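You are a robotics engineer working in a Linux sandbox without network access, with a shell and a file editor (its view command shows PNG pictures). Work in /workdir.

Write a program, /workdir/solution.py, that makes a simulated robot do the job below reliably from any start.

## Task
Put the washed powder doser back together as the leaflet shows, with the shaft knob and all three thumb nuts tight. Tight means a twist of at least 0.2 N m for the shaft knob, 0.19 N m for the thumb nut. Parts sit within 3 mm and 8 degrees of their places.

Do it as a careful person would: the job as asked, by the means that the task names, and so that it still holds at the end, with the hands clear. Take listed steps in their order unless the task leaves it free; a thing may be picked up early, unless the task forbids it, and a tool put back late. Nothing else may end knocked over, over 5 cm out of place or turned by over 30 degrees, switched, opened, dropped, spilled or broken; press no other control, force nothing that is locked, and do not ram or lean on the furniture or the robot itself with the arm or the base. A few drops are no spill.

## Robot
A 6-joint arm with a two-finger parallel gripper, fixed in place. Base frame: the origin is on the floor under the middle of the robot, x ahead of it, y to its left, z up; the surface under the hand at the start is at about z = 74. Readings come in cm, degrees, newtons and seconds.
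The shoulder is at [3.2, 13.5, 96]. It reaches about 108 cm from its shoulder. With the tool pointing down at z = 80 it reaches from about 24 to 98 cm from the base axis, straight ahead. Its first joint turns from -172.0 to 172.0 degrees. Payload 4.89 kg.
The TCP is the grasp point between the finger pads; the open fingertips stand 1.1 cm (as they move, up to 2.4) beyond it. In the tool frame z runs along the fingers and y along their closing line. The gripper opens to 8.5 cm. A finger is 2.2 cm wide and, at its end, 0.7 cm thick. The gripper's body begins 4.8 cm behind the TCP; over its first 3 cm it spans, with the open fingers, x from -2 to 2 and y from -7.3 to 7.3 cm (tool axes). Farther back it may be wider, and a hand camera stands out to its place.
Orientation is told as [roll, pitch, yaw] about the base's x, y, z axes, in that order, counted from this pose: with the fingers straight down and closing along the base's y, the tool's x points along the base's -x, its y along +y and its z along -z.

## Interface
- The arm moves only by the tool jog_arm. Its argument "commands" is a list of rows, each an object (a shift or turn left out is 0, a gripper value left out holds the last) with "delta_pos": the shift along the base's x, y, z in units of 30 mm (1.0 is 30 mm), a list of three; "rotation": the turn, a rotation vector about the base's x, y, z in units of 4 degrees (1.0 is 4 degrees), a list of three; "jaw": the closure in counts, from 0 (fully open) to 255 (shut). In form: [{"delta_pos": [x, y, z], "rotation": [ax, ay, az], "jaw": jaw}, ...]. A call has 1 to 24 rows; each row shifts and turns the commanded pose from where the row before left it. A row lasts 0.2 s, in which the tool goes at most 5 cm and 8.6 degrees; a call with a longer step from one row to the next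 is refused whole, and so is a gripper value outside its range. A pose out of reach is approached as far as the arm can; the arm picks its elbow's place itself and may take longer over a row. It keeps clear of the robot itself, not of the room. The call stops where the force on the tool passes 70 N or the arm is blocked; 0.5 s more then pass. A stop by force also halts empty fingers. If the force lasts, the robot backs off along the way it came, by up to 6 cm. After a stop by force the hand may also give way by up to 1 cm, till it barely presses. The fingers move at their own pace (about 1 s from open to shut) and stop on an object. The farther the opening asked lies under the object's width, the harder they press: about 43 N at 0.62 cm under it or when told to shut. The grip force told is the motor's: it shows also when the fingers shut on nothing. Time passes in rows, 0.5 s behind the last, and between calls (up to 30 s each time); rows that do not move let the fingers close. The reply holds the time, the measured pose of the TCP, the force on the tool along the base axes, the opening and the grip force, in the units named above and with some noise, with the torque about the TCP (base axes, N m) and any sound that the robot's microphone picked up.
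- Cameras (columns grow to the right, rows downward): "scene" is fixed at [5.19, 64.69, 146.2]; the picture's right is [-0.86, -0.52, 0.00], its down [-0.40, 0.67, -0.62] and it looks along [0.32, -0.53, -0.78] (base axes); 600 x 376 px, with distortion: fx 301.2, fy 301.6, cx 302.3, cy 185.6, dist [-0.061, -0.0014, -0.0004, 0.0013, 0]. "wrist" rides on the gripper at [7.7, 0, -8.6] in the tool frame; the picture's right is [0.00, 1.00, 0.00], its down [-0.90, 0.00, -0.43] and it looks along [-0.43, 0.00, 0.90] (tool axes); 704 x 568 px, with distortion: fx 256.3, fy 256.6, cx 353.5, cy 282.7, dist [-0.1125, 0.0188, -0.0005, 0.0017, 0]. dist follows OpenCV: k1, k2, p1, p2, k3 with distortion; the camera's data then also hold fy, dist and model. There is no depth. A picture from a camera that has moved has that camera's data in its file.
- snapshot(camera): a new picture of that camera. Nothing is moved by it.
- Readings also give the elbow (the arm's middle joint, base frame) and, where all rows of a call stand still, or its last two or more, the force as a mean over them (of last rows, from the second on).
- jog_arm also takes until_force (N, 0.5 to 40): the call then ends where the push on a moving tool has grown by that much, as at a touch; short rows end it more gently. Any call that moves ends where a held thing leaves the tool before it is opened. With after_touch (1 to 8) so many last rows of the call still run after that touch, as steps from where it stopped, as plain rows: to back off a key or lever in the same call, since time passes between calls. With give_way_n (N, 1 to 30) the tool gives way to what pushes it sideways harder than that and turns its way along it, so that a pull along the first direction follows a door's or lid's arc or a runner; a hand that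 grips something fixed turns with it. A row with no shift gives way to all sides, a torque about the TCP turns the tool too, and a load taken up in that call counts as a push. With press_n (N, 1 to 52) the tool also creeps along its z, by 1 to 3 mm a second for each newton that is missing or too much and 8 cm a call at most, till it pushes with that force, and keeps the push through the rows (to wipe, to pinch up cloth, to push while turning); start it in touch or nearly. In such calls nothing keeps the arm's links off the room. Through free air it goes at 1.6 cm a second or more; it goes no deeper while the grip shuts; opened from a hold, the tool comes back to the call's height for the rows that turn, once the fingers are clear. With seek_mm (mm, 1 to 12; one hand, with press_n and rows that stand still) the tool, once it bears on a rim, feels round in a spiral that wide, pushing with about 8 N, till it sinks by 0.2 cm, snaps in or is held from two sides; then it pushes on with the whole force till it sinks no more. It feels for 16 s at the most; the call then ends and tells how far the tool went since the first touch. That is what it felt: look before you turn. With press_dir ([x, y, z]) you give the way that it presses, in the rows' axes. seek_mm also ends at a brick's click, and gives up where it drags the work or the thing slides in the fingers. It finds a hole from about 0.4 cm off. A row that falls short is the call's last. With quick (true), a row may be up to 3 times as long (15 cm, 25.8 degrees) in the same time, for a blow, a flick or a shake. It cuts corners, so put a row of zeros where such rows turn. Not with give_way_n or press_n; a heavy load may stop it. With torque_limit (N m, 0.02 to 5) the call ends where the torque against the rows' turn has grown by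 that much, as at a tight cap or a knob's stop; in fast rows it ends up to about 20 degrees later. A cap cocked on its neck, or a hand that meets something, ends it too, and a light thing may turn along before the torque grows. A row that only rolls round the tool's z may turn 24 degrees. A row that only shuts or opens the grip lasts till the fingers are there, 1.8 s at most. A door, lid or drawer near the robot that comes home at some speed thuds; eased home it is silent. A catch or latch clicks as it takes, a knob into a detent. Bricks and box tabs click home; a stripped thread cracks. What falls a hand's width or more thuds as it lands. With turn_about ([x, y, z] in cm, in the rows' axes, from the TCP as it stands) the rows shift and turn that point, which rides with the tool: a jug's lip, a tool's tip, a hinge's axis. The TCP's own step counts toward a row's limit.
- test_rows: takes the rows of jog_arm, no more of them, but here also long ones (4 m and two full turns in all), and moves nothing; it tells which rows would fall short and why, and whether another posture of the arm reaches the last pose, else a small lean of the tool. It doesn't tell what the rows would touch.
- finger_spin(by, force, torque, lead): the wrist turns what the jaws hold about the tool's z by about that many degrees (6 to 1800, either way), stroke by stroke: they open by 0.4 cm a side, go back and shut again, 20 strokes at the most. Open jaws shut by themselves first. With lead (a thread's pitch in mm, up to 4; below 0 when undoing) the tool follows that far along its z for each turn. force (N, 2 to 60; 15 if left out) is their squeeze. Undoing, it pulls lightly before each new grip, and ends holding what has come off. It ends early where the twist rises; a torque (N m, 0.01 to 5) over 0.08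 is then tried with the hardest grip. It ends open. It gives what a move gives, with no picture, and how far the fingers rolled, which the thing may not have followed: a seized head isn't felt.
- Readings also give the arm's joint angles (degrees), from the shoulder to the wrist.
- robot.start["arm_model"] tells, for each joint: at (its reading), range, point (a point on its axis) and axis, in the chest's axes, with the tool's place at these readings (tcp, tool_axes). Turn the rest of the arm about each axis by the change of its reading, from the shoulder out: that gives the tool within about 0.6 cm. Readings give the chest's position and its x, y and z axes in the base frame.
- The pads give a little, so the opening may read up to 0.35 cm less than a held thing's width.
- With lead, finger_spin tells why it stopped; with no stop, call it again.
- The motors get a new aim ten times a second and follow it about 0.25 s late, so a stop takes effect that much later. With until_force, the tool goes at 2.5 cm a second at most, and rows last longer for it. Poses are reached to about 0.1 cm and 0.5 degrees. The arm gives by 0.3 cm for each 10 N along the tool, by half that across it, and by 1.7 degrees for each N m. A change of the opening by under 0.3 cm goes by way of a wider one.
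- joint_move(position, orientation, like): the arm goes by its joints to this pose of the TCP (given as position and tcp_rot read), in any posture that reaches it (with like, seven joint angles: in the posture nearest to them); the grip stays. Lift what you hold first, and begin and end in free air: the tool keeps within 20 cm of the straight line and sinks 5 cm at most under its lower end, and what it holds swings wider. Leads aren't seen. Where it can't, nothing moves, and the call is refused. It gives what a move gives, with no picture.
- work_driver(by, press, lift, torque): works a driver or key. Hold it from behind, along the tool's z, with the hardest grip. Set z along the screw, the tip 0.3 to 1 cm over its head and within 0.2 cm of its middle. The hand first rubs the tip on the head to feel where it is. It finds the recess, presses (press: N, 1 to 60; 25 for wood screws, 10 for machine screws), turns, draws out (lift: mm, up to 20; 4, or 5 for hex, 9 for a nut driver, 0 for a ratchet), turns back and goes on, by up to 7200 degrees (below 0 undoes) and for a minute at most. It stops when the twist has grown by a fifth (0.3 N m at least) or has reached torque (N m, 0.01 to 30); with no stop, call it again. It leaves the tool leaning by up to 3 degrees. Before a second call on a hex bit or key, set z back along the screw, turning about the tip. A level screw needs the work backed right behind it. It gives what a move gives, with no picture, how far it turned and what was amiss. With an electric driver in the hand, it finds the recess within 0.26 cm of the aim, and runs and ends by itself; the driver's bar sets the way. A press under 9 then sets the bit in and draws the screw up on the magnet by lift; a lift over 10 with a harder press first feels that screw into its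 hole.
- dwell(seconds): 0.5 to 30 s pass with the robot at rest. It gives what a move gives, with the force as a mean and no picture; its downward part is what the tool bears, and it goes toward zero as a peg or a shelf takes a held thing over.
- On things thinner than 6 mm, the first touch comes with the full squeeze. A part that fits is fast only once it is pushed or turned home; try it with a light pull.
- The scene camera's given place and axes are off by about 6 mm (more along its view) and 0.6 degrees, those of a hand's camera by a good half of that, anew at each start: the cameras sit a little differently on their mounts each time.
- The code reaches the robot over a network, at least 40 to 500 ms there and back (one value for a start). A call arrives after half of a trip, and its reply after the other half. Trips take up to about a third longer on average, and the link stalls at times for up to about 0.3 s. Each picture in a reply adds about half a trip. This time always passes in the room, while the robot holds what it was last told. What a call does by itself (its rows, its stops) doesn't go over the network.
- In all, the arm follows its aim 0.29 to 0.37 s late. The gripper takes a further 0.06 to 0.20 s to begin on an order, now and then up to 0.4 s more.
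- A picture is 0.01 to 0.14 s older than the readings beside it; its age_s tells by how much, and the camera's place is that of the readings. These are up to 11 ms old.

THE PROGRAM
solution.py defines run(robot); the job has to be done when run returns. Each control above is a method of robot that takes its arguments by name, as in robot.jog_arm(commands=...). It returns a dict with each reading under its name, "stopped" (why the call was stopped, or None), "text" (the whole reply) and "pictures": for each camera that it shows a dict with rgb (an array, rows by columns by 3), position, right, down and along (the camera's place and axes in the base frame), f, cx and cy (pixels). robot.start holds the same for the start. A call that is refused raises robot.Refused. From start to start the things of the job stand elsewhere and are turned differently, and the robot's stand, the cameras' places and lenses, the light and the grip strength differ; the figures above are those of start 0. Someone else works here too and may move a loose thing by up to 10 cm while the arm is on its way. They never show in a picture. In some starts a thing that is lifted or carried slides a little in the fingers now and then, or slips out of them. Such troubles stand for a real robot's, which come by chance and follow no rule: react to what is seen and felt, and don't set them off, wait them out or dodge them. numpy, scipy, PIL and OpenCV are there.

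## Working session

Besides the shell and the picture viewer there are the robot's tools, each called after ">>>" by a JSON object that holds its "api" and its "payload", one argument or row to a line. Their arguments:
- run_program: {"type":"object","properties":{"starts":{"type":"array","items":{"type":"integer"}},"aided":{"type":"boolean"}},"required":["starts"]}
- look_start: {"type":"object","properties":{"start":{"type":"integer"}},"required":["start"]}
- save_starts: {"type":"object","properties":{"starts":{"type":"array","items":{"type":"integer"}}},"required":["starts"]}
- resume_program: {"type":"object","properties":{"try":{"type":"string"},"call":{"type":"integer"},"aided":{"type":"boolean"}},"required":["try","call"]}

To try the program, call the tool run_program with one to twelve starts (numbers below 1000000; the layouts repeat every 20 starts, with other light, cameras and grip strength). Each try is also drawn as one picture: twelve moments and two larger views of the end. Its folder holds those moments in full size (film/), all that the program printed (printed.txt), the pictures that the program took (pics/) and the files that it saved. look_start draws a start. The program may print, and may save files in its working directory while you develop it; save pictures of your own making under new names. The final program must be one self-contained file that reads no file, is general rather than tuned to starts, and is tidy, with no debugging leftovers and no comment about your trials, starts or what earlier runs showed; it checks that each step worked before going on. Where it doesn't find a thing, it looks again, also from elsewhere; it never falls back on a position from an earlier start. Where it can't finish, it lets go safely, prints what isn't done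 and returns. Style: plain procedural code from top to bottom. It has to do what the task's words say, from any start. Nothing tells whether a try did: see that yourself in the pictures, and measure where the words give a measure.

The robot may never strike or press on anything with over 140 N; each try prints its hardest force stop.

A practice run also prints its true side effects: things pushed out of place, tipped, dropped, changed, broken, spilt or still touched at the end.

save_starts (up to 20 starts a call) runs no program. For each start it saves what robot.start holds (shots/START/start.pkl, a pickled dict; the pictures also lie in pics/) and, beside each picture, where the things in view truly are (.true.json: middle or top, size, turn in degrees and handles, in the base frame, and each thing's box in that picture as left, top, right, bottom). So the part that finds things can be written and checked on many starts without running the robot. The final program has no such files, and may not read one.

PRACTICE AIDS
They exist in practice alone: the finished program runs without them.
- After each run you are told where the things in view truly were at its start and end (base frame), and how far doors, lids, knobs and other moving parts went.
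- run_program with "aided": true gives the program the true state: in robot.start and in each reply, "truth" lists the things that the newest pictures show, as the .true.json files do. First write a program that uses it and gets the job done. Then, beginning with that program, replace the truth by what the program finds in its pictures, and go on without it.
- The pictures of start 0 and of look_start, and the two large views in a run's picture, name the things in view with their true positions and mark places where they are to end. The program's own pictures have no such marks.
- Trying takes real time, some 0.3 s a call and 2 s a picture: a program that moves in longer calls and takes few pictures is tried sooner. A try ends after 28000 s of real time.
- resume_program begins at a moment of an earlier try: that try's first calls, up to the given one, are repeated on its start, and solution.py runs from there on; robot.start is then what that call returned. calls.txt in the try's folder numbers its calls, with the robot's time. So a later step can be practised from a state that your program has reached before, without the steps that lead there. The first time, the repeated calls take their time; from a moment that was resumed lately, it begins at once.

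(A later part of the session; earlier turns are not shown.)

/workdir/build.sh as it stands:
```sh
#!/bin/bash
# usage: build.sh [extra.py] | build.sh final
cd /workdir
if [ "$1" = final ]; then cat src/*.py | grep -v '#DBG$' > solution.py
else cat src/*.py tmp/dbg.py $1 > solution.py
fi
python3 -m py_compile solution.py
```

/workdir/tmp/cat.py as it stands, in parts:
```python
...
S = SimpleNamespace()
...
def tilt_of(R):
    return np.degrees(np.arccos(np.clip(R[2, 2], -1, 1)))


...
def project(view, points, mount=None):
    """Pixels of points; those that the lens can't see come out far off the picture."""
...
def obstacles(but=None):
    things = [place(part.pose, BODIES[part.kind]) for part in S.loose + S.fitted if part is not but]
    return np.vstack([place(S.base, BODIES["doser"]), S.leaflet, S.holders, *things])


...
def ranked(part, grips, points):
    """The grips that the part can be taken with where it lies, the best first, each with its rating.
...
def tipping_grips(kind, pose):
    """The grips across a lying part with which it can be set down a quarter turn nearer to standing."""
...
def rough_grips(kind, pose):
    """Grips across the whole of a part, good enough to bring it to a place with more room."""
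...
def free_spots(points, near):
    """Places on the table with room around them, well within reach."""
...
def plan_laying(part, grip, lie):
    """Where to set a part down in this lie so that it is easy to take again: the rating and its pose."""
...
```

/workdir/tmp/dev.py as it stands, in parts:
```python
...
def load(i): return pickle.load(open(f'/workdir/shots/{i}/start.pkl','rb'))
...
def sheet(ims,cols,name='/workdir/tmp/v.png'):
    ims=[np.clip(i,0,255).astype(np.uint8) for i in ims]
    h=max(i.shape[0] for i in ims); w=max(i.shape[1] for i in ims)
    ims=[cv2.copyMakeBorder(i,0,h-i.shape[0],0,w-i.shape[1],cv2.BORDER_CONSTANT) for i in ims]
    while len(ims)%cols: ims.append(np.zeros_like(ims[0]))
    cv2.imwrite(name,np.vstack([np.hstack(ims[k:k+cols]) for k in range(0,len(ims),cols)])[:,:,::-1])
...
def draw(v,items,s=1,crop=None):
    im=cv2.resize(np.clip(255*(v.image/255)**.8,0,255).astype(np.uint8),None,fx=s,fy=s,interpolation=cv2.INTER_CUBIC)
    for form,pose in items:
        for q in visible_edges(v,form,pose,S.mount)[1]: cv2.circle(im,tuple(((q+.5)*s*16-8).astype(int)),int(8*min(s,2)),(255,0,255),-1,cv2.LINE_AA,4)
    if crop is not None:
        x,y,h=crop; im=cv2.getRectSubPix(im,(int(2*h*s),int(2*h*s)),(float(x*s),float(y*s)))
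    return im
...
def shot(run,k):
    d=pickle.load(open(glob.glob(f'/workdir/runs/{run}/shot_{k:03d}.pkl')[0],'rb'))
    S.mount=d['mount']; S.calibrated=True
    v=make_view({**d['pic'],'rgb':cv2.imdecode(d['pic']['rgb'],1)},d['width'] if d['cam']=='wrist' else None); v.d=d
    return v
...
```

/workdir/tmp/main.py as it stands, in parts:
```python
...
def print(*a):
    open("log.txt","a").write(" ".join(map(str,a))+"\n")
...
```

```bash
cd /workdir; cat src/j_search.py src/k_fit.py
```

```text
# ---------------------------------------------------------------- looking for what has moved or fallen

# For each part: a colour that it has however it lies, and the radius of the patch that it makes.
PATCHES = {"white disc": ("plain", 6), "blue disc": ("blue", 6), "ring": ("red", 1), "sleeve": ("plain", 1.6),
           "knob": ("plain", 1.3), "wiper": ("green", 1), "nut": ("yellow", 1), "bridge": ("plain", 2),
           "hopper": ("plain", 4), "screen": ("plain", 3.6), "lid": ("yellow", 4)}


def tour():
    """Pictures of the whole table; every tour takes them from other places."""
    stations = [(-20, -45), (2, -45), (2, -15), (-20, -15), (-20, 15), (-20, 42), (0, 42), (0, 15)]
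    if S.tours % 2:
        stations = [(-14, -56), (22, -45), (20, -15), (-10, -28), (-26, 0), (-10, 28), (20, 18), (22, 45), (-14, 54)]
    yaw = heading(S.base[1][:, 0]) + (0, 0, 70, -70)[S.tours % 4]
    S.tours += 1
    return [shoot(place(S.base, (u, v, 32 + 6 * (u > 10))), yaw) for u, v in stations]


def forget_moved(views):
    """Strikes the loose parts off that these views should show and don't."""
    for part in list(S.loose):
        near = [view for view in showing(views, middle_of(part), 4) if apart(view.origin, part.pose[0]) < 32]
        fits = [fit([view], form_of(part), part.pose, (0.1,) * 3 + (1,) * 3, (2, 1.5))
                for view in showing(unhidden(near, middle_of(part), part), middle_of(part), 3)]
        if fits and max(support for _, _, support, _ in fits) < 0.3:
            log("gone", part.kind, part.pose[0].round(1))  #DBG
            S.loose = without(S.loose, part)


def blinded(views, kind):
    """The views without the known things that have this part's colour, and without the room around the table."""
    colour = PATCHES[kind][0]
    alike = [place(part.pose, BODIES[part.kind]) for part in S.loose + S.fitted if PATCHES[part.kind][0] == colour]
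    if colour == "plain":
        alike += [place(S.base, BODIES["doser"]), S.holders]
        views = [restricted(view, TABLE, on_table) for view in views]
    return [masked(view, np.vstack([S.leaflet, *alike]), 0.6) for view in views]


def strange_patches(kind, views, middle, half):
    """Places where something has this part's colour and isn't one of the known things, the likeliest first."""
    (colour, radius), views, grid = PATCHES[kind], blinded(views, kind), plan_grid(middle, half, 0.4)
    far = np.linalg.norm(plan_grid((0, 0), 0.4 * round(radius * 3.5 + 7), 0.4), axis=-1)
    levels, scores = TABLE + min(radius, HEIGHTS[kind] / 2) + np.array([0, 1.5, 3, 4.5, 6.5]), []
    for z in levels:
        values, seen = fused(views, grid, z, colour)
        inside, share = mean_under(values, seen, far < radius)
        around = spread(values, far > 1.4 * radius + 1) / (far > 1.4 * radius + 1).sum()
        scores.append((inside - around) * ramp(share, 0.2, 0.9) - 0.02 * (z - levels[0]))
    score = np.max(scores, 0) * (on_table(grid) > -1)
    return [np.r_[grid[cell], levels[np.argmax(scores, 0)[cell]]]
            for _, cell in peaks_of(score, grid, 0.3, max(3, 1.5 * radius), 6)]


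def guessed_lies(kind, views, point):
    """Middles and turns to try: every lie at this point, and those near it that cover the part's colour best."""
    (colour, radius), body = PATCHES[kind], BODIES[kind][::len(BODIES[kind]) // 70] - MIDDLES[kind]
    maps = [np.where(view.free > 0, colour_map(view, colour), np.uint8(110)) for view in blinded(views, kind)]
    spots, guesses = plan_grid(point, 0.6 * radius + 0.6, 0.1 * radius + 0.1).reshape(-1, 2), []
    for lie in LIES[kind]:
        options = []
        for yaw in range(0, 360, 24) if lie[1] % 180 or kind in ("wiper", "bridge") else (0, 20, 40):
            R = about_z(yaw) @ turn(lie)
            lowest = place(resting(kind, R, point), MIDDLES[kind])[2]
            middles = np.c_[spots, np.full(len(spots), lowest if point[2] < lowest + 1 else point[2])]
            cover = sum(sample(values, project(view, middles[:, None] + body @ R.T)).mean(1)
                        for view, values in zip(views, maps))
            options.append((cover.max(), (middles[cover.argmax()], R)))
            guesses.append((middles.mean(0), R))
        guesses += [guess for _, guess in sorted(options, key=lambda option: -option[0])[:4]]
    return guesses


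def rate_lie(kind, views, known, middle, R):
    """Fits a part that has its middle here and is turned like this: how likely it is there, and its pose.

    A part rests on something, and it isn't inside the table or inside one of the known things.
    """
    pose, _, support, count = fit(views, WHOLES[kind], (middle - R @ MIDDLES[kind], R), (1, 1, 1, 20, 20, 20),
                                  (9, 6, 3.5, 2, 1.5))
    body = place(pose, BODIES[kind])
    gap, beside = body[:, 2].min() - TABLE, known.query(body, distance_upper_bound=2)[0]
    crowded = min(FEET[kind], HEIGHTS[kind] / 2) - known.query(place(pose, MIDDLES[kind]))[0]
    afloat = 0.3 * np.clip(gap - 0.15, 0, 0.3) + 0.2 * (min(gap, beside.min()) > 1)
    sunk = 0.5 * max(0, -gap - 0.15) + max(0, np.mean(beside < 0.3) - 0.15) + 0.3 * ramp(crowded, 0.4, 0.9)
    return support * min(1, count / 50) - afloat - sunk, pose


def recognise(kind, views, middle, R):
    """How a part lies that is seen about here: the support that the pictures give it, and its pose."""
    guesses, views = [(middle, R)] + guessed_lies(kind, views, middle), unhidden(views, middle)
    known = cKDTree(obstacles())
    options = [rate_lie(kind, views, known, *guess) for guess in guesses]
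    rolls = [(0, 0, 0), (180, 0, 0)] + [(0, 0, 20), (0, 0, 40)] * (SIDES.get(kind) == 6)
    rolls += [(90, 0, 0), (-90, 0, 0), (0, 0, 180), (0, 180, 0)] * (kind == "wiper")
    for (_, pose), roll in product(sorted(options, key=lambda option: -option[0])[:3], rolls):
        options.append(rate_lie(kind, views, known, place(pose, MIDDLES[kind]), pose[1] @ turn(roll)))
    support, pose = best_of(options)
    log("recognise", kind, middle.round(1), "->", place(pose, MIDDLES[kind]).round(1), "tilt", round(tilt_of(pose[1])), round(support, 2))  #DBG
    return support, normalised(kind, pose)


def inspect(kind, pose):
    """Looks closely at what seems to be a part of this kind, and notes it as loose if it is one."""
    middle = place(pose, MIDDLES[kind])
    views = views_around(middle, 16 + 2 * PATCHES[kind][1])
    support, pose = recognise(kind, views, middle, pose[1])
    if support < 0.7 and apart(place(pose, MIDDLES[kind]), middle) > 1:
        support, pose = recognise(kind, views, place(pose, MIDDLES[kind]), pose[1])
    part = SimpleNamespace(kind=kind, pose=pose, slack=FREE)
    if tilt_of(pose[1]) < 8 and abs(pose[0][2] - TABLE) < 0.3 and kind != "wiper":
        part.pose, part.slack = level_pose(*pose[0][:2], TABLE, heading(pose[1][:, 0])), table_slack(kind)
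    if support > 0.55:
        S.loose.append(part)
    return support > 0.55


def hunt(kind, views, middle, half):
    """Follows up all that these views show of a part that is missed, the surest signs first."""
    upright = [(place(pose, MIDDLES[kind]), pose[1]) for _, pose in spot(kind, views, middle, half)
               if not any(overlap(kind, pose, part) for part in S.loose + S.fitted)]
    doubts = []
    for point, R in upright[:4] + [(point, np.eye(3)) for point in strange_patches(kind, views, middle, half)]:
        if missed(kind):
            support, pose = recognise(kind, showing(views, point, 3), point, R)
            if support > 0.7:
                inspect(kind, pose)
            elif support > 0.25:
                doubts.append((support, pose))
    for _, pose in sorted(doubts, key=lambda doubt: -doubt[0])[:3]:
        if missed(kind):
            inspect(kind, pose)


def lies_on_things(kind, middle):
    """Middles and turns with which a part may have come to rest on the known things around this point."""
    def cells(points):
        return tuple(np.clip(np.rint(2 * (points[:, :2] - middle[:2])).astype(int) + 60, 0, 120).T)

    points, levels = obstacles(), np.full((121, 121), TABLE)
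    np.maximum.at(levels, cells(points), points[:, 2])
    spots = plan_grid(middle, 13.5, max(1.5, 0.5 * PATCHES[kind][1])).reshape(-1, 2)
    covered = cKDTree(points[points[:, 2] < TABLE + 6, :2]).query(spots)[0] < 0.6
    for lie in LIES[kind] + [(0, 45, 0)] * (kind == "sleeve"):
        for yaw in range(0, 360, 36) if lie[1] % 180 or kind in ("wiper", "bridge") else (0,):
            R = about_z(yaw) @ turn(lie)
            body = (BODIES[kind] - MIDDLES[kind]) @ R.T
            for spot in spots[covered]:
                yield np.r_[spot, np.percentile(levels[cells(spot + body[:, :2])] - body[:, 2], 90)], R


def comb(kind, middle):
    """Looks for a part by its outline alone, on the things around this point where its colour doesn't stand out."""
    guesses, known = list(lies_on_things(kind, middle)), cKDTree(obstacles())
    views = views_around(middle + 4 * UP, 24) if guesses else []
    rough = [fit(views, WHOLES[kind], (at - R @ MIDDLES[kind], R), (1, 1, 1, 20, 20, 20), (9, 4)) for at, R in guesses]
    options = [rate_lie(kind, views, known, place(pose, MIDDLES[kind]), pose[1])
               for pose, _, _, _ in sorted(rough, key=lambda result: -result[2] * min(result[3], 100))[:300]]
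    for _ in range(3):
        support, pose = best_of(options)
        log("comb", kind, round(support, 2), pose and place(pose, MIDDLES[kind]).round(1), pose and round(tilt_of(pose[1])))  #DBG
        if support < 0.4 or inspect(kind, pose):
            break
        options = [option for option in options if apart(*(place(p, MIDDLES[kind]) for p in (option[1], pose))) > 2]


def look_again(views, middle, half):
    """Brings the list of loose parts up to date by these views."""
    forget_moved(views)
    for kind in COUNTS:
        if missed(kind):
            hunt(kind, views, middle, half)
    if not any(missed(kind) for kind in ("knob", "wiper")):
        map_holders(views)
    log("missed", {kind: missed(kind) for kind in COUNTS if missed(kind)})  #DBG
# ---------------------------------------------------------------- screwing

TIGHT = {"knob": 0.2, "nut": 0.19}
PITCH = 0.125


def roll_rows(angle, pace):
    """Rows that turn the tool about its own axis, clockwise from above."""
    count = max(1, int(np.ceil(abs(angle) / pace)))
    return [row(rotation=S.aim[1][:, 2] * angle / count)] * count


def start_thread(seat):
    """Turns the held knob or nut onto its stud; a light pull tells whether the thread has taken it."""
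    move(above(S.aim, -0.15))
    grip, angle = compose(invert(seat), S.aim), min(300, twist(*S.aim) + 155)
    poses = [compose(compose(seat, level_pose(0, 0, 0, -a)), grip) for a in np.linspace(0, angle, int(angle / 8) + 2)]
    stopped = jog([row(b[0] - a[0], turn_vector(b[1] @ a[1].T)) for a, b in zip(poses, poses[1:])] + [row()] * 2)
    log("first turn", stopped, round(angle), S.force, S.reply["wrist_torque"], S.width)  #DBG
    return not stopped and advance(UP, 0.7, 5, 0.1) and holding()


def turning_pose(part):
    """The tool's pose at the start of a stroke on a knob or nut, which sinks as it is turned."""
    width, height = GRIPS[part.kind]
    level = max(0, 0.75 - PITCH * part.turned / 360)
    p, R = compose(part.pose, ((level + height + tip_depth(width)) * UP, FINGERS_DOWN))
    return p, R @ about_z(twist(p, R) - 160)


def regrip(part):
    """Opens, turns back and takes a new hold of a knob or nut."""
    width = GRIPS[part.kind][0]
    jog([jaw_row(width + 1.1)] + roll_rows(twist(*S.aim) - 160, 23) + [row()])
    steady()
    jog(rows_between(S.aim, turning_pose(part), 0.5) + [row(), jaw_row(0)])
    if abs(S.width - width) > 0.5:
        open_to(width + 1.1)
        move(above(S.aim, 5), step=1.5)
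        S.fitted = without(S.fitted, part)
        raise Hitch("it came off its stud")


def torque_in(reply):
    """The twist with which the held thing resists the tool's turn."""
    return -np.dot(reply["wrist_torque"], S.R[:, 2])


def tighten(part):
    """Turns on in small steps till the part is well over tight or the fingers keep slipping."""
    slipped = 0
    for count in range(60):
        if twist(*S.aim) < -155:
            regrip(part)
        jog(roll_rows(3, 3))
        torque = torque_in(S.reply)
        if torque > max(part.torque, TIGHT[part.kind]):
            part.torque = max(part.torque, (torque + torque_in(S.robot.dwell(seconds=0.5))) / 2)
        log("step", round(torque, 2), round(part.torque, 3), S.width, round(twist(*S.aim)), S.reply.get("heard", ""))  #DBG
        slipped += 3 * (slipped > 0 or torque > 0.14)
        if part.torque > TIGHT[part.kind] + 0.1 or slipped > 130 or count > 15 and not slipped:
            break
    return slipped > 0


def is_tight(part):
    return part.kind not in SCREWED or part.torque > TIGHT[part.kind] + 0.03


def screw_down(part):
    """Runs a started knob or nut down its thread, stroke by stroke, and tightens it."""
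    tries = 0
    for _ in range(14):
        regrip(part)
        start = twist(*S.aim)
        stopped = jog(roll_rows(315, 15 if part.turned > 1700 else 23) + [row()], torque_limit=0.12)
        part.turned += start - twist(*S.aim)
        log("stroke", bool(stopped), round(part.turned), S.force, S.reply["wrist_torque"], S.width, S.reply["finger_force"])  #DBG
        if stopped or part.turned > 2800:
            tries += tighten(part)
        if is_tight(part) or tries > 2:
            break
    open_to(GRIPS[part.kind][0] + 1.1)
    go(pulled_in(above(S.aim, 7)), step=1.5)
    log("screwed", part.kind, round(part.torque, 3), round(part.turned))  #DBG


def screw_again(part):
    """Comes back to a knob or nut that is on its stud and not tight yet."""
    open_to(GRIPS[part.kind][0] + 1.1)
    travel(pulled_in(above(turning_pose(part), 5)))
    go(above(turning_pose(part), 2.2))
    screw_down(part)
    if not is_tight(part):
        raise Hitch("it doesn't get tight")


# ---------------------------------------------------------------- fitting a part

SEATED = {**SHAPES, "screen": shape(circle(0.68, 3, 3, LIGHT))}
IN_HAND = {**SHAPES, **{kind: shape(SHAPES[kind].edges, pieces=WHOLES[kind].pieces) for kind in ("sleeve", "hopper")}}


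def measure_in_hand(loosely):
    """Measures where the held part is in the fingers: slid down at most or, loosely, shifted and turned too."""
    view, form, held = look(), IN_HAND[S.held.kind], invert(S.grip.pose)
    origin, axes = compose(invert(view.tool), (view.origin, view.axes))
    views, pads = [SimpleNamespace(**{**vars(view), "origin": origin, "axes": axes})], (tip_depth(S.width) - 0.5) * UP
    slack, starts = (0.05, 0.05, 0.4, 0, 0.7, 3), [(0, 0.6, 0)]
    if loosely:
        slack, starts = (0.3, 0.3, 0.3, 0.7, 3, 3), product((-0.5, 0, 0.5), (-0.6, 0, 0.6), (-10, 0, 10))
    fits = [fit(views, form, held, slack, (7, 4, 2.5, 1.5))]
    for x, z, pitch in starts if fits[0][2] < 0.55 else ():
        slid = compose((pads + (x, 0, z) - turn([0, pitch, 0]) @ pads, turn([0, pitch, 0])), held)
        fits.append(fit(views, form, slid, slack, (7, 4, 2.5, 1.5)))
    pose, _, support, _ = max(fits, key=lambda result: result[2] + 0.15 * (result is fits[0]))
    log("in hand", np.r_[pose[0] - held[0], turn_vector(pose[1] @ held[1].T)].round(2), round(support, 2), "w", S.width)  #DBG
    if support > 0.45:
        S.grip.pose = invert(pose)


def turn_stack(angle):
    """Notes that the discs and all between them have turned on the shaft; returns that turn as a pose."""
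    turning = compose(compose(S.base, level_pose(0, 0, 0, angle)), invert(S.base))
    for part in S.fitted:
        part.pose = compose(turning, part.pose)
    return turning


def measure_stack(view):
    """Measures how the white disc is turned in its play, by its empty pockets and the sleeves in the others."""
    disc, filled = fitted("white disc")[0], len(fitted("sleeve"))
    form = shape(*[circle(1.645, 0.1, 0.9, PALE, at, True) for at in POCKETS[filled:]],
                 *[circle(radius, 4.57, 4.57, LIGHT, at, radius < 1.5)
                   for at in POCKETS[:filled] for radius in (1.6, 1.37)])
    pose, _, support, _ = fit([view], form, disc.pose, (0.1, 0.1, 0, 0, 0, 3))
    log("stack", place(invert(S.base), pose[0]).round(2), round(heading(pose[1][:, 0]) - heading(S.base[1][:, 0]), 2), round(support, 2))  #DBG
    if support > 0.4:
        turn_stack(turn_vector(pose[1] @ disc.pose[1].T)[2])


def square_stack():
    """Turns the blue disc, which is seated and still held, and all under it to the middle of their play."""
    off = wrap(heading(S.R @ S.grip.pose[1][0]) - heading(S.base[1][:, 0]), 60)
    log("square", round(off, 2))  #DBG
    if abs(off) > 0.4:
        move(compose(turn_stack(-off), S.aim), rest=1)


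def push_home(kind, seat):
    """Lowers the held part onto its seat, more firmly and feeling round where it snags; tells whether it got there."""
    def excess():
        return compose((S.p, S.R), invert(S.grip.pose))[0] - seat[0]

    gentle = kind == "wiper"
    met = advance(-UP, excess()[2] + 0.7, 6 if gentle else 8, 0.3)
    log("lowered", met, excess().round(2), S.force, S.reply["wrist_torque"])  #DBG
    start = above(S.aim, 0.5)
    for offset in six_round(0.2) + six_round(0.4, 30) if kind == "hopper" else ():
        if excess()[2] > 2 and holding():
            move(above(S.aim, 0.5), compose(level_pose(*offset, 0), start))
            met = advance(-UP, excess()[2] + 0.7, 8, 0.3)
            log("pecked", met, excess().round(2), S.force, S.reply["wrist_torque"])  #DBG
    if met and abs(excess()[2]) < 0.2:
        return holding()
    if excess()[2] > (0.4 if gentle else 0.2) and holding():
        met = advance(-UP, excess()[2] + 0.8, 9 if gentle else 16, 0.15)
        log("pushed", met, excess().round(2), S.force, S.reply["wrist_torque"])  #DBG
    if excess()[2] > 0.5 and holding():
        jog([row()] * 3, press_n=9 if gentle else 12, seek_mm=4, press_dir=[0, 0, -1])
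        log("seek", excess().round(2), S.force)  #DBG
        met = advance(-UP, max(0, excess()[2]) + 0.8, 8, 0.15)
        log("pushed", met, excess().round(2), S.force, S.reply["wrist_torque"])  #DBG
    if not (holding() and (met or S.force[2] > 4)):
        return False
    measure_in_hand(True)
    log("home", excess().round(2))  #DBG
    return excess()[2] < 0.5 and np.hypot(*excess()[:2]) < 0.45


def is_seated(part, doubt=0.0):
    """Looks whether the part fitted last sits where it belongs, from the side too if need be; else strikes it off."""
    views, least = [look()], doubt + (0.28 if part.kind in ("ring", "knob") else 0.42)
    if part.kind in ("white disc", "ring", "sleeve"):
        measure_stack(views[0])
    for _ in range(2):
        pose, _, support, _ = fit(views, SEATED[part.kind], part.pose, (0.3, 0.3, 0.3, 0, 0, 3), (7, 4, 2.5, 1.5))
        shift = pose[0] - part.pose[0]
        log("seated", shift.round(2), turn_vector(pose[1] @ part.pose[1].T).round(2), round(support, 2))  #DBG
        if support > least and np.hypot(*shift[:2]) < 0.3 and shift[2] < 0.5 + 0.5 * (not is_tight(part)):
            return True
        views = views_around(part.pose[0] + UP, 18, (-70, 70)) if len(views) == 1 else views
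    S.fitted = without(S.fitted, part)
    return False


def on_seat(kind, seat):
    return SimpleNamespace(kind=kind, pose=seat, turned=300, torque=0)


def put(seat):
    """Fits the held part on its seat."""
    kind, scene = S.held.kind, seat_scene(seat)
    _, pose = plan_setting(kind, S.grip, seat, scene)
    S.focus = None
    for attempt in range(3 if pose else 0):
        travel(above(compose(pose, S.grip.pose), ENTRIES[kind] + 1.6))
        if not holding():
            raise Hitch("it slipped out of the fingers")
        measure_in_hand(kind in ("wiper", "bridge", "hopper") or attempt > 0)
        tool = compose(pose, S.grip.pose)
        log("put", kind, attempt, round(ease(tool, S.grip, 0.55, scene, 0.5, ENTRIES[kind]), 2), tool[0].round(2))  #DBG
        if ease(tool, S.grip, 0.55, scene, 0.5, ENTRIES[kind]) < -1.5:
            raise Hitch("it sits badly in the fingers")
        go(above(tool, ENTRIES[kind] + 0.7))
        if kind in SCREWED:
            met = advance(-UP, ENTRIES[kind] + 0.5, 4, 0.3)
            log("touch", met, (S.p - tool[0]).round(2))  #DBG
            if met and holding() and start_thread(pose):
                break
        elif push_home(kind, pose):
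            break
        if advance(UP, tool[0][2] + ENTRIES[kind] + 1.6 - S.aim[0][2], 25) and holding():
            let_go(0.55)
            raise Hitch("it jammed on its way in")
    else:
        raise Hitch("it doesn't go onto its seat")
    part, S.focus = on_seat(kind, seat), seat[0]
    S.fitted.append(part)
    if kind in SCREWED:
        S.held = None
        screw_down(part)
    else:
        if kind == "blue disc":
            square_stack()
        let_go(0.55)
    if not (part.turned > 1500 and is_tight(part) or is_seated(part)):
        raise Hitch("it doesn't sit where it belongs")
```

```bash
cd /workdir; cat src/z_run.py tmp/dbg.py tmp/x_fault.py; cat tmp/x.py | tail -2; cat tmp/lg.sh tmp/show.py tmp/dev.py tmp/ed.py
```

```text
# ---------------------------------------------------------------- the job

def find_doser(start):
    """Finds the doser, first in the pictures at the start, else from other places."""
    views = [make_view(start["pictures"]["scene"]), make_view(start["pictures"]["wrist"], S.width)]
    _, base = best_of(spot_doser(view, (55, -10), 62) for view in views)
    move((np.r_[S.p[:2], max(S.p[2], TABLE + 39)], S.R))
    places = [S.pivot + 55 * about_z(bearing)[:, 0] for bearing in (0, -45, 45, -90, 90)]
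    for middle in ([base[0]] if base else []) + places:
        bearing = heading(middle - S.pivot)
        go(pulled_in(camera_at(np.r_[middle[:2], TABLE] + about_z(bearing) @ (-12, 0, 47), bearing)))
        view = look()
        score, base = spot_doser(view, middle, 45)
        log("doser", round(score, 2))  #DBG
        if score > 0.4:
            S.base = base if base[1][:, 0] @ (base[0] - S.pivot) > 0 else (base[0], base[1] @ about_z(180))
            return view
    raise Hitch("the doser wasn't found")


def survey(start):
    """Measures the doser, sets the hand camera right by it, and finds the parts and fixtures around it."""
    views = [find_doser(start)] + tour()
    for side, back, lean in ((-110, 4, 0), (-60, 13, 25), (0, 4, 0), (60, 13, 25), (110, 4, 0)):
        views.append(shoot(place(S.base, about_z(side) @ (-back, 0, 25)), heading(S.base[1][:, 0]) + side, lean))
    S.base, S.mount, support, _ = fit(views, SHAPES["doser"], S.base, (1, 1, 0, 0, 0, 3),
                                      (16, 12, 8, 5, 3, 2, 1.5), (0.5,) * 6)
    log("base", S.base[0].round(2), heading(S.base[1][:, 0]).round(2), S.mount.round(3), round(support, 2))  #DBG
    if support < 0.4:
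        raise Hitch("the doser couldn't be measured")
    S.calibrated = True
    for view in views:
        view.free = free_of_gripper(view)
    find_parts(views, S.base[0], 66)
    log("missed", {kind: missed(kind) for kind in COUNTS if missed(kind)})  #DBG
    map_table(views)
    map_holders(views)
    if any(missed(kind) for kind in COUNTS):
        look_again(tour(), S.base[0], 66)


def free_hand():
    """Sets down on the table what the hand still holds."""
    jog([row()] * 4)
    if holding():
        _, pose = plan_laying(S.held, S.grip, S.grip.lie)
        if pose is None:
            raise Hitch("there is no place to set it down")
        lay_down(pose)
    S.held = None


def regroup(kind, step):
    """After a hitch: frees the hand, and looks what has become of the things where it happened."""
    free_hand()
    S.focus = np.r_[(S.p if S.focus is None else S.focus)[:2], TABLE]
    if len(S.fitted) == step and missed(kind) and apart(S.focus, seat_of(kind)[0]) < 8:
        S.fitted.append(on_seat(kind, seat_of(kind)))
        if not is_seated(S.fitted[-1], 0.05):
            inspect(kind, above(seat_of(kind), 0.5))
    look_again(views_around(S.focus, 32), S.focus, 40)
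    if missed(kind):
        look_again(tour(), S.base[0], 66)
    for middle in [S.base[0]] + [S.focus] * (apart(S.focus, S.base[0]) > 10):
        if missed(kind):
            comb(kind, middle)


def prospect(part):
    """How well a loose part will be gripped where it is once the parts before it are fitted: rating and seat."""
    loose, done, later = S.loose, S.fitted, ORDER[len(ORDER) - ORDER[::-1].index(part.kind):]
    S.loose, S.fitted = [other for other in loose if other.kind in later], list(done)
    for kind in ORDER[len(done):-len(later) - 1]:
        S.fitted.append(on_seat(kind, seat_of(kind)))
    seat = seat_of(part.kind)
    rating = plan_grip(part, seat)[0]
    S.loose, S.fitted = loose, done
    return rating, seat


def make_room():
    """Sets a low part aside that the discs would hem in; tells whether there was one."""
    for part in S.loose:
        if part.kind in ("knob", "wiper", "nut", "bridge") and apart(part.pose[0], S.base[0]) < 19:
            rating, seat = prospect(part)
            detour, grip, pose = plan_detour(part, seat) if rating < 0.3 else (-np.inf, None, None)
            log("prospect", part.kind, round(rating, 2), round(detour, 2))  #DBG
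            if detour > max(rating + 0.4, 0.2):
                take(part, grip)
                lay_down(pose)
                return True
    return False


def fit_next(kind):
    """Fits the part of this kind that is easiest to take, or first brings one upright and within reach."""
    parts = sorted([part for part in S.loose if part.kind == kind], key=lambda part: apart(part.pose[0], S.base[0]))
    if not parts:
        raise Hitch("it wasn't found")
    seat, best = seat_of(kind), (-np.inf, None, None)
    for part in parts:
        if standing(part.pose) and best[0] < 1:
            best = best_of([best, (*plan_grip(part, seat), part)])
    rating, grip, part = best
    log("plan", kind, round(rating, 2))  #DBG
    if rating < 0.2 + 0.3 * min(S.hitches, 2):
        detour = best_of((*plan_detour(part, seat), part) for part in parts)
        log("detour", round(detour[0], 2))  #DBG
        if detour[0] > rating + 0.2:
            _, grip, pose, part = detour
            take(part, grip)
            lay_down(pose)
            return
    if grip is None:
        S.focus = parts[0].pose[0]
        raise Hitch("there is no way to grip it")
    take(part, grip)
    put(seat)


def install(kind):
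    """Keeps at one step of the leaflet till it is done."""
    step, troubled, S.hitches, S.tried = len(S.fitted), False, 0, []
    for _ in range(18):
        try:
            if troubled:
                regroup(kind, step)
            troubled = False
            if len(S.fitted) == step:
                if not (kind in ("white disc", "blue disc") and S.hitches < 2 and make_room()):
                    fit_next(kind)
            elif not is_tight(S.fitted[step]):
                screw_again(S.fitted[step])
        except (Hitch, S.robot.Refused) as hitch:
            print(f"{kind}: {hitch}")
            log("HITCH", kind, hitch, S.p.round(1), S.width)  #DBG
            S.hitches, troubled = S.hitches + 1, True
        if len(S.fitted) > step and is_tight(S.fitted[step]) and not troubled or S.hitches > 6:
            break
    if len(S.fitted) == step:
        raise Hitch(f"the {kind} couldn't be fitted")


def stand_clear():
    """Leaves the hand empty and well clear of everything."""
    try:
        free_hand()
    except (Hitch, S.robot.Refused):
        if holding():
            advance(-UP, S.p[2] - TABLE - 3, 4)
            open_to(S.width + SPARE)
    jog(rows_between(S.aim, pulled_in(above(S.aim, max(0, TABLE + 38 - S.aim[0][2]))), 4))


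def run(robot):
    S.robot, S.mount, S.calibrated, S.focus, S.tours = robot, np.zeros(6), False, None, 0
    S.loose, S.fitted, S.held, S.leaflet, S.holders = [], [], None, np.empty((0, 3)), np.empty((0, 3))
    S.pivot = np.add(robot.start["arm_model"]["point"][0], robot.start["chest position"])
    note(robot.start)
    aim_anew()
    try:
        survey(robot.start)
        for kind in ORDER:
            checkpoint()  #DBG
            install(kind)
    except (Hitch, robot.Refused) as hitch:
        print(f"Stopped: {hitch}.")
    checkpoint()  #DBG
    stand_clear()
    undone = [f"the {part.kind} may not be tight" for part in S.fitted if not is_tight(part)]
    undone += [f"the {kind} isn't fitted" for kind in ORDER[len(S.fitted):]]
    print("Not done: " + ", ".join(undone) + "." if undone else "The doser is assembled.")


# ---- development hooks
import pickle, base64, traceback, os
np.set_printoptions(suppress=True, linewidth=200)
CALLS = [0]; SHOTS = []; LAST = [""]; TRUTH = []
def log(*a):
    LAST[0] = " ".join(map(str, a))
    with open("log.txt", "a") as f: f.write(f"[{CALLS[0]} t{S.reply['time_s']:.0f} p{len(SHOTS)}] " + LAST[0].replace("\n", " | ") + "\n")
def state():
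    return {k: v for k, v in vars(S).items() if k not in ("robot", "reply", "p", "R", "width", "force", "joints")}
def checkpoint():
    pickle.dump(state(), open(f"state_{CALLS[0]}.pkl", "wb")); log("CHECKPOINT", len(S.fitted))
class Spy:
    def __init__(self, robot): self.r = robot; self.start = robot.start; self.Refused = robot.Refused
    def __getattr__(self, name):
        def call(**kw):
            reply = getattr(self.r, name)(**kw); CALLS[0] += 1
            if reply.get('truth'): TRUTH[:] = reply['truth']
            if name == "snapshot":
                for cam, pic in reply["pictures"].items():
                    SHOTS.append(dict(cam=cam, pic={**pic, "rgb": cv2.imencode(".png", pic["rgb"])[1]}, width=S.width, call=CALLS[0], truth=reply.get("truth"),
                        held=getattr(S.held, "kind", None), grip=getattr(getattr(S, "grip", None), "pose", None), loose=[(q.kind, q.pose) for q in S.loose], fitted=[(q.kind, q.pose) for q in S.fitted], mount=S.mount, p=S.p, R=S.R))
                    pickle.dump(SHOTS[-1], open(f"shot_{len(SHOTS):03d}.pkl", "wb")); SHOTS[-1] = None
            with open("trace.txt", "a") as f:
                f.write(f"{CALLS[0]} {name} {len(kw.get('commands', []))} { {k: v for k, v in kw.items() if k != 'commands'} } " + reply["text"].replace("\n", " | ") + "\n")
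            return reply
        return call
MAIN = [run]
def run(robot):
    try: MAIN[0](Spy(robot))
    except Exception:
        log("EXC", traceback.format_exc()); print(traceback.format_exc()[-400:])
NAMES={'white dosing disc':'white disc','blue dosing disc':'blue disc','dosing sleeve':'sleeve','spacer ring':'ring','powder wiper':'wiper','hopper bridge':'bridge','steel hopper':'hopper','lump screen':'screen','hopper lid':'lid','shaft knob':'knob','thumb nut':'nut'}
ARMED=[False]; RNG=[None]; DONE=set()
_put, _jog, _regroup, _install = put, jog, regroup, install
def put(seat):
    if RNG[0] is None: RNG[0]=np.random.default_rng(int(abs(S.base[0][0]*10000)))
    ARMED[0] = len(S.fitted) not in DONE and RNG[0].random() < CHANCE.get(S.held.kind, 0)
    DONE.add(len(S.fitted))
    _put(seat)
def jog(rows, **options):
    if ARMED[0] and len(rows) > 6:
        ARMED[0]=False
        way=np.cumsum([np.multiply(r["delta_pos"],3) for r in rows],0)+S.aim[0]
        near=[k for k in range(len(rows)-2) if apart(way[k],S.base[0])<NEAR]
        k=max(0,int(RNG[0].choice(near))-2) if near else len(rows)-4
        rows=list(rows[:k+4]); rows[k]={**rows[k],"jaw":jaw_row(S.width+1.5)["jaw"]}
        _jog(rows+[row()]*4); _jog([jaw_row(0)])
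        log("TOSSED",S.held.kind,len(S.fitted),place(invert(S.base),S.p).round(1)); checkpoint()
        return "tossed"
    return _jog(rows, **options)
def tell(kind):
    for t in TRUTH:
        if NAMES.get(t["name"])==kind:
            p=np.array(t["centre"],float)
            if not any(q.kind==kind and np.linalg.norm(middle_of(q)-p)<.5 for q in S.fitted): log("TRUE",kind,place(invert(S.base),p).round(1),t.get("size"),"known" if any(q.kind==kind and np.linalg.norm(middle_of(q)-p)<1.3 for q in S.loose) else "UNKNOWN")
def regroup(kind, step):
    _regroup(kind, step); tell(kind)
    if missed(kind) and S.hitches >= 2: raise Lost()
class Lost(Exception): pass
def install(kind):
    try: _install(kind)
    except (Lost, Hitch) as e:
        log("RESULT LOST", kind, repr(e)); print("LOST", kind); checkpoint()
        if kind not in ("sleeve","nut","knob"): raise Hitch("lost")
        stand_clear(); S.fitted.append(on_seat(kind, seat_of(kind))); S.fitted[-1].torque=1
        odd=[p for p in S.loose if p.kind==kind and not (p.slack!=FREE)]
        if missed(kind)<0 and odd: odd[0].kind=kind; S.leaflet=np.r_[S.leaflet,place(odd[0].pose,BODIES[kind])]; S.loose=without(S.loose,odd[0])
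        if missed(kind)<0 and odd: odd[0].kind=kind; S.leaflet=np.r_[S.leaflet,place(odd[0].pose,BODIES[kind])]; S.loose=without(S.loose,odd[0])
NEAR=16; CHANCE={"ring":.4,"sleeve":.3,"knob":.4,"nut":.3,"wiper":.3,"bridge":.3,"hopper":.3,"screen":.4,"lid":.4,"blue disc":.25,"white disc":.25}
#!/bin/bash
# lg.sh run start from to : log lines ; tr for trace
awk -v a=$3 -v b=$4 '{n=substr($1,2)+0; if(n>=a&&n<=b)print}' /workdir/runs/$1_start$2/log.txt | grep -v -E "steady|CHECK| step | stroke " | cut -c1-${5:-150}
exec(open('/workdir/tmp/dev.py').read())
# show.py run k1 k2 ... : crops of shots with the gripper mask's outline
run=sys.argv[1]; ims=[]
for k in sys.argv[2:]:
    if '_' in k: run=k; continue
    v=shot(run,int(k)); im=np.ascontiguousarray(draw(v,[]))
    if v.on_wrist: cv2.drawContours(im,cv2.findContours(v.free.astype(np.uint8),cv2.RETR_LIST,cv2.CHAIN_APPROX_NONE)[0],-1,(255,120,0),1); im=im[:480,92:612].copy()
    cv2.putText(im,k,(5,20),0,.7,(255,0,255),2); ims.append(im)
sheet(ims,min(len(ims),4 if len(ims)>6 else 3))
import sys, glob, pickle, json, types, time
import numpy as np, cv2
np.set_printoptions(suppress=True,precision=3,linewidth=200)
src=''.join(open(f).read() for f in sorted(glob.glob('/workdir/src/*.py')))
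open('/workdir/tmp/cat.py','w').write(src)
exec(compile(src,'/workdir/tmp/cat.py','exec'))
S.mount=np.zeros(6); S.calibrated=False; S.held=None
def log(*a): print(*a)
def load(i): return pickle.load(open(f'/workdir/shots/{i}/start.pkl','rb'))
def truth(i):
    seen={}
    for c in ['scene','wrist']:
        for t in json.load(open(f'/workdir/shots/{i}/pics/000_{c}.true.json'))['things']: seen[(t['name'],tuple(t['centre']))]=t
    return list(seen.values())
def sheet(ims,cols,name='/workdir/tmp/v.png'):
    ims=[np.clip(i,0,255).astype(np.uint8) for i in ims]
    h=max(i.shape[0] for i in ims); w=max(i.shape[1] for i in ims)
    ims=[cv2.copyMakeBorder(i,0,h-i.shape[0],0,w-i.shape[1],cv2.BORDER_CONSTANT) for i in ims]
    while len(ims)%cols: ims.append(np.zeros_like(ims[0]))
    cv2.imwrite(name,np.vstack([np.hstack(ims[k:k+cols]) for k in range(0,len(ims),cols)])[:,:,::-1])
S.pivot=np.array([6.,0,96])
def survey(i):
    f=sorted(glob.glob(f'/workdir/runs/*_start{i}/survey.pkl'))[-1]
    return pickle.load(open(f,'rb'))
def draw(v,items,s=1,crop=None):
    im=cv2.resize(np.clip(255*(v.image/255)**.8,0,255).astype(np.uint8),None,fx=s,fy=s,interpolation=cv2.INTER_CUBIC)
    for form,pose in items:
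        for q in visible_edges(v,form,pose,S.mount)[1]: cv2.circle(im,tuple(((q+.5)*s*16-8).astype(int)),int(8*min(s,2)),(255,0,255),-1,cv2.LINE_AA,4)
    if crop is not None:
        x,y,h=crop; im=cv2.getRectSubPix(im,(int(2*h*s),int(2*h*s)),(float(x*s),float(y*s)))
    return im
CAL=pickle.load(open('/workdir/tmp/cal.pkl','rb'))
NAMES={'white dosing disc':'white disc','blue dosing disc':'blue disc','dosing sleeve':'sleeve','spacer ring':'ring','powder wiper':'wiper','hopper bridge':'bridge','steel hopper':'hopper','lump screen':'screen','hopper lid':'lid','shaft knob':'knob','thumb nut':'nut'}
def setup(i):
    base,out=survey(i)
    S.base,S.mount=CAL[i]; S.calibrated=True
    views=[make_view(o['pic'],o['r']['width']) for o in out]
    seen={}
    for o in out:
        for t in o['truth'] or []:
            if t['name'] in NAMES: seen[(t['name'],round(t['centre'][0]),round(t['centre'][1]))]=t
    return views,list(seen.values())
def shot(run,k):
    d=pickle.load(open(glob.glob(f'/workdir/runs/{run}/shot_{k:03d}.pkl')[0],'rb'))
    S.mount=d['mount']; S.calibrated=True
    v=make_view({**d['pic'],'rgb':cv2.imdecode(d['pic']['rgb'],1)},d['width'] if d['cam']=='wrist' else None); v.d=d
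    return v
def state(run,k=-1):
    f=sorted(glob.glob(f'/workdir/runs/{run}/state_*.pkl'),key=lambda f:int(f.split('_')[-1][:-4]))[k]
    vars(S).update(pickle.load(open(f,'rb')))
def upgrade():
    if hasattr(S,'fixtures'):
        f=S.fixtures; hold=(np.abs(f[:,2]-TABLE-np.round(f[:,2]-TABLE))>.05); S.holders=f[hold]; S.leaflet=f[~hold]; del S.fixtures
    S.tours=0
_state=state
def state(run,k=-1):
    if hasattr(S,'table'): del S.table
    _state(run,k)
    if hasattr(S,'table'): S.outline=ConvexHull(S.table.points).equations
_up=upgrade
def upgrade():
    _up()
    if hasattr(S,'table'): S.outline=ConvexHull(S.table.points).equations
S.tried=[]; S.hitches=0
def cap():
    h=[p for p in S.loose if p.kind=="hopper"]
    S.holders=S.holders[(S.holders[:,2]<TABLE+2)|(np.linalg.norm(S.holders[:,:2]-h[0].pose[0][:2],axis=1)<6 if h else False)]
_up2=upgrade
def upgrade():
    _up2()
    if not hasattr(S,'table'): S.outline=ConvexHull(place(S.base,[(u,v,0) for u in (-32,38) for v in (-64,64)])[:,:2]).equations
def sub(p,a,b):
    p='/workdir/'+(p if '/' in p else 'src/'+p); s=open(p).read(); assert s.count(a)==1,(p,a,s.count(a)); open(p,'w').write(s.replace(a,b))
```

```bash
cd /workdir; ./build.sh final; cp -r src old/src_6; echo ---5; tmp/lg.sh 021 5 560 900 170 | head -120
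```

```text
---5
[579 t1504 p195] screwed knob 0.346 2167
[579 t1504 p195] plan wiper 1.21
[579 t1504 p195] take wiper [ 55.  -56.8  75. ] tilt 13 grip [-1.    0.    2.66] 2.2 lean 13
[587 t1521 p198] remeasure wiper [-0.    0.01  0.01] [-0.   0.4  0.2] 0.85
[589 t1523 p199] remeasure wiper [-0.01 -0.01 -0.01] [-0.3  0.9  0.2] 0.88
[591 t1526 p199] down [ 0.06 -0.    0.03] [-0.3  0.  -0.5]
[593 t1528 p199] shut 2.2 31.6 [ 0.05 -0.01 -0.06] [-0.1  0.1  0.7]
[594 t1528 p200] grip [-0.03 -0.03 -0.04] [-0.1 -0.1 -0. ]
[598 t1538 p201] in hand [-0.04  0.03  0.09  0.   -0.64 -0.23] 0.73 w 2.2
[598 t1538 p201] put wiper 0 0.5 [ 69.25 -15.6   87.2 ]
[600 t1543 p201] lowered True [ 0.04 -0.01 -0.06] [ 0.2 -0.7  0.3] [0.0, -0.01, -0.03]
[603 t1547 p202] seated [ 0.03  0.04 -0.08] [ 0.    0.   -0.11] 0.85
[603 t1547 p202] plan nut 1.2
[603 t1547 p202] take nut [ 50.1 -10.7  74. ] tilt 0 grip [ 0.   -0.    2.85] 2.4 lean 0
[606 t1552 p203] remeasure nut [ 0.06 -0.01  0.  ] [ 0.  0. -0.] 0.76
[608 t1554 p204] remeasure nut [-0.02  0.    0.  ] [ 0.  0. -0.] 0.93
[610 t1557 p204] down [ 0.05 -0.04  0.05] [-0.2 -0.1 -0.7]
[612 t1559 p204] shut 2.49 31.9 [ 0.06 -0.04  0.05] [1.1 0.4 0.4]
[613 t1559 p205] remeasure nut [-0.01 -0.04  0.  ] [ 0.  0. -0.] 0.94
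[613 t1559 p205] grip [ 0.06 -0.04  0.04] [-0.   0.1 -0. ]
[616 t1568 p205] TOSSED nut 11 [-12.1   4.3  16.6]
[616 t1568 p205] HITCH nut the move ended early (tossed) [ 60.9 -12.5  90.6] 0.01
[624 t1585 p208] recognise nut [57.7 -2.2 74.8] -> [57.5 -2.2 74.8] tilt 2 0.8
[631 t1608 p211] recognise nut [57.5 -2.2 74.8] -> [57.6 -2.1 74.8] tilt 179 0.82
[631 t1608 p211] missed {}
[631 t1608 p211] TRUE nut [-21.7   9.2   0.8] [2.5, 2.4, 1.6] known
[631 t1608 p211] plan nut 1.2
[631 t1608 p211] take nut [88.7  4.9 74. ] tilt 0 grip [0.   0.   2.85] 2.4 lean 0
[634 t1618 p212] remeasure nut [0.1 0.  0. ] [ 0.  0. -0.] 0.76
[636 t1620 p213] remeasure nut [-0.08  0.01  0.  ] [ 0.  0. -0.] 0.93
[638 t1623 p213] down [0.14 0.   0.04] [ 0.  -0.8  0.7]
[640 t1625 p213] shut 2.4 31.4 [0.14 0.   0.06] [0.3 0.1 0.7]
[641 t1625 p214] remeasure nut [-0.   -0.03  0.  ] [ 0.  0. -0.] 0.73
[641 t1625 p214] grip [ 0.13 -0.    0.05] [0.  0.2 0. ]
[644 t1633 p215] in hand [ 0.01  0.   -0.04 -0.   -0.05  0.  ] 1.0 w 2.4
[644 t1633 p215] put nut 0 0.46 [ 70.59 -14.06  88.56]
[646 t1637 p215] touch True [ 0.05 -0.03  0.81]
[649 t1647 p215] first turn None 300 [2.1 3.1 3.1] [-0.01, -0.04, 0.01] 2.36
[672 t1717 p215] screwed nut 0.415 2174
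[672 t1717 p215] plan bridge 1.17
[672 t1717 p215] take bridge [ 57.3 -12.2  74. ] tilt 0 grip [0.   1.72 2.63] 0.96 lean 0
[676 t1727 p216] remeasure bridge [0.02 0.01 0.  ] [ 0.   0.  -0.1] 0.97
[678 t1729 p217] remeasure bridge [-0.01  0.    0.  ] [0. 0. 0.] 0.84
[680 t1732 p217] down [ 0.04 -0.09 -0.01] [-0.7  0.1  0.5]
[682 t1734 p217] shut 0.97 32.0 [ 0.03 -0.08 -0.  ] [ 0.4  0.5 -0.2]
[683 t1734 p218] remeasure bridge [ 0.07 -0.07  0.  ] [ 0.   0.  -0.5] 0.67
[683 t1734 p218] grip [-0.04  0.    0.01] [-0.   0.1  0.5]
[687 t1744 p219] in hand [ 0.03 -0.01 -0.02  0.   -0.4  -0.04] 0.64 w 0.97
[687 t1744 p219] put bridge 0 0.5 [ 71.04 -28.68  87.82]
[689 t1749 p219] lowered True [0.08 0.05 0.05] [-0.1  0.  -2.4] [-0.05, -0.02, 0.01]
[692 t1753 p220] seated [-0.01 -0.01  0.18] [ 0.    0.   -0.21] 0.87
[692 t1753 p220] plan nut 1.2
[692 t1753 p220] take nut [87.6 13.7 74. ] tilt 0 grip [0.   0.   2.85] 2.4 lean 0
[695 t1760 p221] remeasure nut [0.05 0.01 0.  ] [ 0.  0. -0.] 0.79
[697 t1762 p222] remeasure nut [-0.04 -0.    0.  ] [ 0.  0. -0.] 0.9
[699 t1765 p222] down [ 0.02  0.07 -0.01] [-0.5  0.3 -0.3]
[701 t1768 p222] shut 2.51 31.8 [ 0.01 -0.04 -0.02] [-0.2  1.4  0.3]
[702 t1768 p223] remeasure nut [-0.02 -0.05  0.  ] [ 0.  0. -0.] 1.0
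[702 t1768 p223] grip [-0.   -0.02 -0.01] [0.5 0.  0. ]
[705 t1776 p224] in hand [ 0.    0.   -0.   -0.   -0.02 -0.  ] 0.88 w 2.51
[705 t1776 p224] put nut 0 0.42 [ 76.92 -20.37  89.03]
[707 t1780 p224] touch True [-0.05  0.09  0.79]
[710 t1790 p224] first turn None 300 [ 0.1 -3.9  1.1] [0.03, -0.03, 0.02] 2.37
[775 t1908 p224] screwed nut 0.31 2164
[775 t1908 p224] plan nut -inf
[775 t1908 p224] detour -inf
[775 t1908 p224] HITCH nut there is no way to grip it [ 76.9 -20.4  96. ] 3.47
[783 t1955 p227] missed {}
[783 t1955 p227] TRUE nut [-21.7   9.2   0.8] [2.5, 2.4, 1.6] known
[783 t1955 p227] plan nut -inf
[783 t1955 p227] detour -inf
[783 t1955 p227] HITCH nut there is no way to grip it [59.5 -8.6 97.4] 3.47
[791 t2002 p230] missed {}
[791 t2002 p230] TRUE nut [-21.7   9.2   0.8] [2.5, 2.4, 1.6] known
[791 t2002 p230] plan nut -inf
[791 t2002 p230] detour -inf
[791 t2002 p230] HITCH nut there is no way to grip it [59.7 -8.5 97.4] 3.47
[799 t2050 p233] missed {}
[799 t2050 p233] TRUE nut [-21.7   9.2   0.8] [2.5, 2.4, 1.6] known
[799 t2050 p233] plan nut -inf
[799 t2050 p233] detour -inf
[799 t2050 p233] HITCH nut there is no way to grip it [59.7 -8.6 97.4] 3.47
[807 t2098 p236] missed {}
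[807 t2098 p236] TRUE nut [-21.7   9.2   0.8] [2.5, 2.4, 1.6] known
[807 t2098 p236] plan nut -inf
[807 t2098 p236] detour -inf
[807 t2098 p236] HITCH nut there is no way to grip it [59.6 -8.6 97.4] 3.47
[815 t2146 p239] missed {}
[815 t2146 p239] TRUE nut [-21.7   9.2   0.8] [2.5, 2.4, 1.6] known
[815 t2146 p239] plan nut -inf
[815 t2146 p239] detour -inf
[815 t2146 p239] HITCH nut there is no way to grip it [59.7 -8.6 97.4] 3.47
[823 t2194 p242] missed {}
[823 t2194 p242] TRUE nut [-21.7   9.2   0.8] [2.5, 2.4, 1.6] known
[823 t2194 p242] plan nut -inf
[823 t2194 p242] detour -inf
[823 t2194 p242] HITCH nut there is no way to grip it [59.6 -8.6 97.4] 3.47
[823 t2194 p242] RESULT LOST nut Hitch("the nut couldn't be fitted")
[825 t2227 p242] plan hopper 1.24
[825 t2227 p242] take hopper [ 60.  -39.2  74. ] tilt 0 grip [-3.1  -3.1  11.22] 0.45 lean 0
[828 t2237 p243] remeasure hopper [ 0.02  0.   -0.01] [0. 0. 0.] 0.92
[830 t2238 p244] remeasure hopper [0.01 0.   0.  ] [0. 0. 0.] 0.72
[832 t2242 p244] down [ 0.11 -0.12  0.04] [-1.   0.   0.6]
[834 t2245 p244] shut 0.35 28.3 [ 0.1  -0.11  0.06] [-1.1  0.5  0.6]
[835 t2245 p245] remeasure hopper [ 0.07  0.02 -0.03] [0. 0. 0.] 0.65
[835 t2245 p245] grip [ 0.03 -0.16  0.06] [-0.2  0.2  0.2]
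[835 t2245 p245] way out [-2.2  0.   0. ]
[840 t2255 p246] in hand [-0.05 -0.09 -0.17  0.02 -0.36  0.65] 0.71 w 0.35
[840 t2255 p246] put hopper 0 0.5 [ 66.86 -30.69  94.5 ]
[842 t2260 p246] lowered True [ 0.1  -0.07  0.1 ] [ 0.6 -0.6 -0.3] [0.0, -0.06, -0.04]
[845 t2264 p247] seated [ 0.01 -0.02  0.01] [ 0.  0. -0.] 0.77
[845 t2264 p247] plan screen 1.25
[845 t2264 p247] take screen [ 31.8 -44.9  74. ] tilt 0 grip [ 0.   -0.    3.73] 1.36 lean 0
[848 t2271 p248] remeasure screen [-0.01  0.01  0.  ] [ 0.  0. -0.] 1.0
[851 t2274 p249] remeasure screen [ 0.   -0.01  0.  ] [ 0.  0. -0.] 1.0
[853 t2277 p249] down [ 0.08 -0.1  -0.  ] [-1.   0.4  0. ]
[855 t2280 p249] shut 1.39 31.8 [ 0.06 -0.09  0.01] [-0.6  0.6 -0.3]
[856 t2280 p250] remeasure screen [ 0.02 -0.02  0.  ] [ 0.  0. -0.] 1.0
[856 t2280 p250] grip [ 0.02 -0.11  0.01] [ 0.2  0.1 -0.1]
[860 t2290 p251] in hand [ 0.03 -0.   -0.04  0.   -0.06 -0.  ] 0.71 w 1.39
```

```bash
cd /workdir; cat > tmp/t70.py <<'E'
exec(open('/workdir/tmp/dev.py').read())
run='021_start5'
ims=[]
for k in (209,210,211):
    v=shot(run,k); c=project(v,np.array([[57.6,-2.1,74.8]]))[0]
    ims.append(draw(v,[],8,(c[0],c[1],28)))
sheet(ims,3)
fs=sorted(glob.glob(f'/workdir/runs/{run}/state_*.pkl'),key=lambda f:int(f.split('_')[-1][:-4])); print([f.split('_')[-1] for f in fs])
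vars(S).update(pickle.load(open(f'/workdir/runs/{run}/state_775.pkl','rb')))
for p in S.loose: print(p.kind,p.pose[0],tilt_of(p.pose[1]))
part=[p for p in S.loose if p.kind=='nut'][0]
print(len(list(tipping_grips('nut',part.pose))),len(list(rough_grips('nut',part.pose))))
r=ranked(part,sorted([*tipping_grips('nut',part.pose),*rough_grips('nut',part.pose)],key=lambda g:g.cost),obstacles(part)); print(len(r),[round(x[0],2) for x in r[:10]])
for rating,g in r[:8]: print(rating,g.cost,tilt_of(g.lie),plan_laying(part,g,g.lie)[0])
print(free_spots(obstacles(part),part.pose[0]))
E
python3 tmp/t70.py
```

```text
['29.pkl', '42.pkl', '95.pkl', '109.pkl', '179.pkl', '192.pkl', '273.pkl', '291.pkl', '309.pkl', '345.pkl', '363.pkl', '382.pkl', '400.pkl', '414.pkl', '579.pkl', '603.pkl', '616.pkl', '672.pkl', '692.pkl', '775.pkl', '823.pkl', '825.pkl', '845.pkl', '865.pkl', '884.pkl']
lid [ 19.81  -35.434  74.   ] 8.537736462515939e-07
screen [ 31.786 -44.918  74.   ] 0.0
hopper [ 59.989 -39.159  73.992] 0.0
nut [57.532 -2.144 75.59 ] 178.7101318532372
0 510
196 [np.float64(-0.05), np.float64(-0.05), np.float64(-0.06), np.float64(-0.06), np.float64(-0.06), np.float64(-0.07), np.float64(-0.07), np.float64(-0.07), np.float64(-0.08), np.float64(-0.08)]
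-0.052153524952580924 0.7994950033628824 178.7101318532372 -inf
-0.05291841665243283 0.799576703227464 178.7101318532372 -inf
-0.05868476244781985 0.8000259907359442 178.7101318532372 -inf
-0.060737266691706336 0.8013953739974441 178.7101318532372 -inf
-0.06474455358874674 0.8000855598981247 178.7101318532372 -inf
-0.0670945314966004 0.8017525462754305 178.7101318532372 -inf
-0.06953743073398189 0.7988782815918969 178.7101318532372 -inf
-0.07197676796035245 0.8006347929513387 178.7101318532372 -inf
[array([72.,  6., 74.]), array([81.,  0., 74.]), array([81., 12., 74.]), array([ 39., -66.,  74.])]
```

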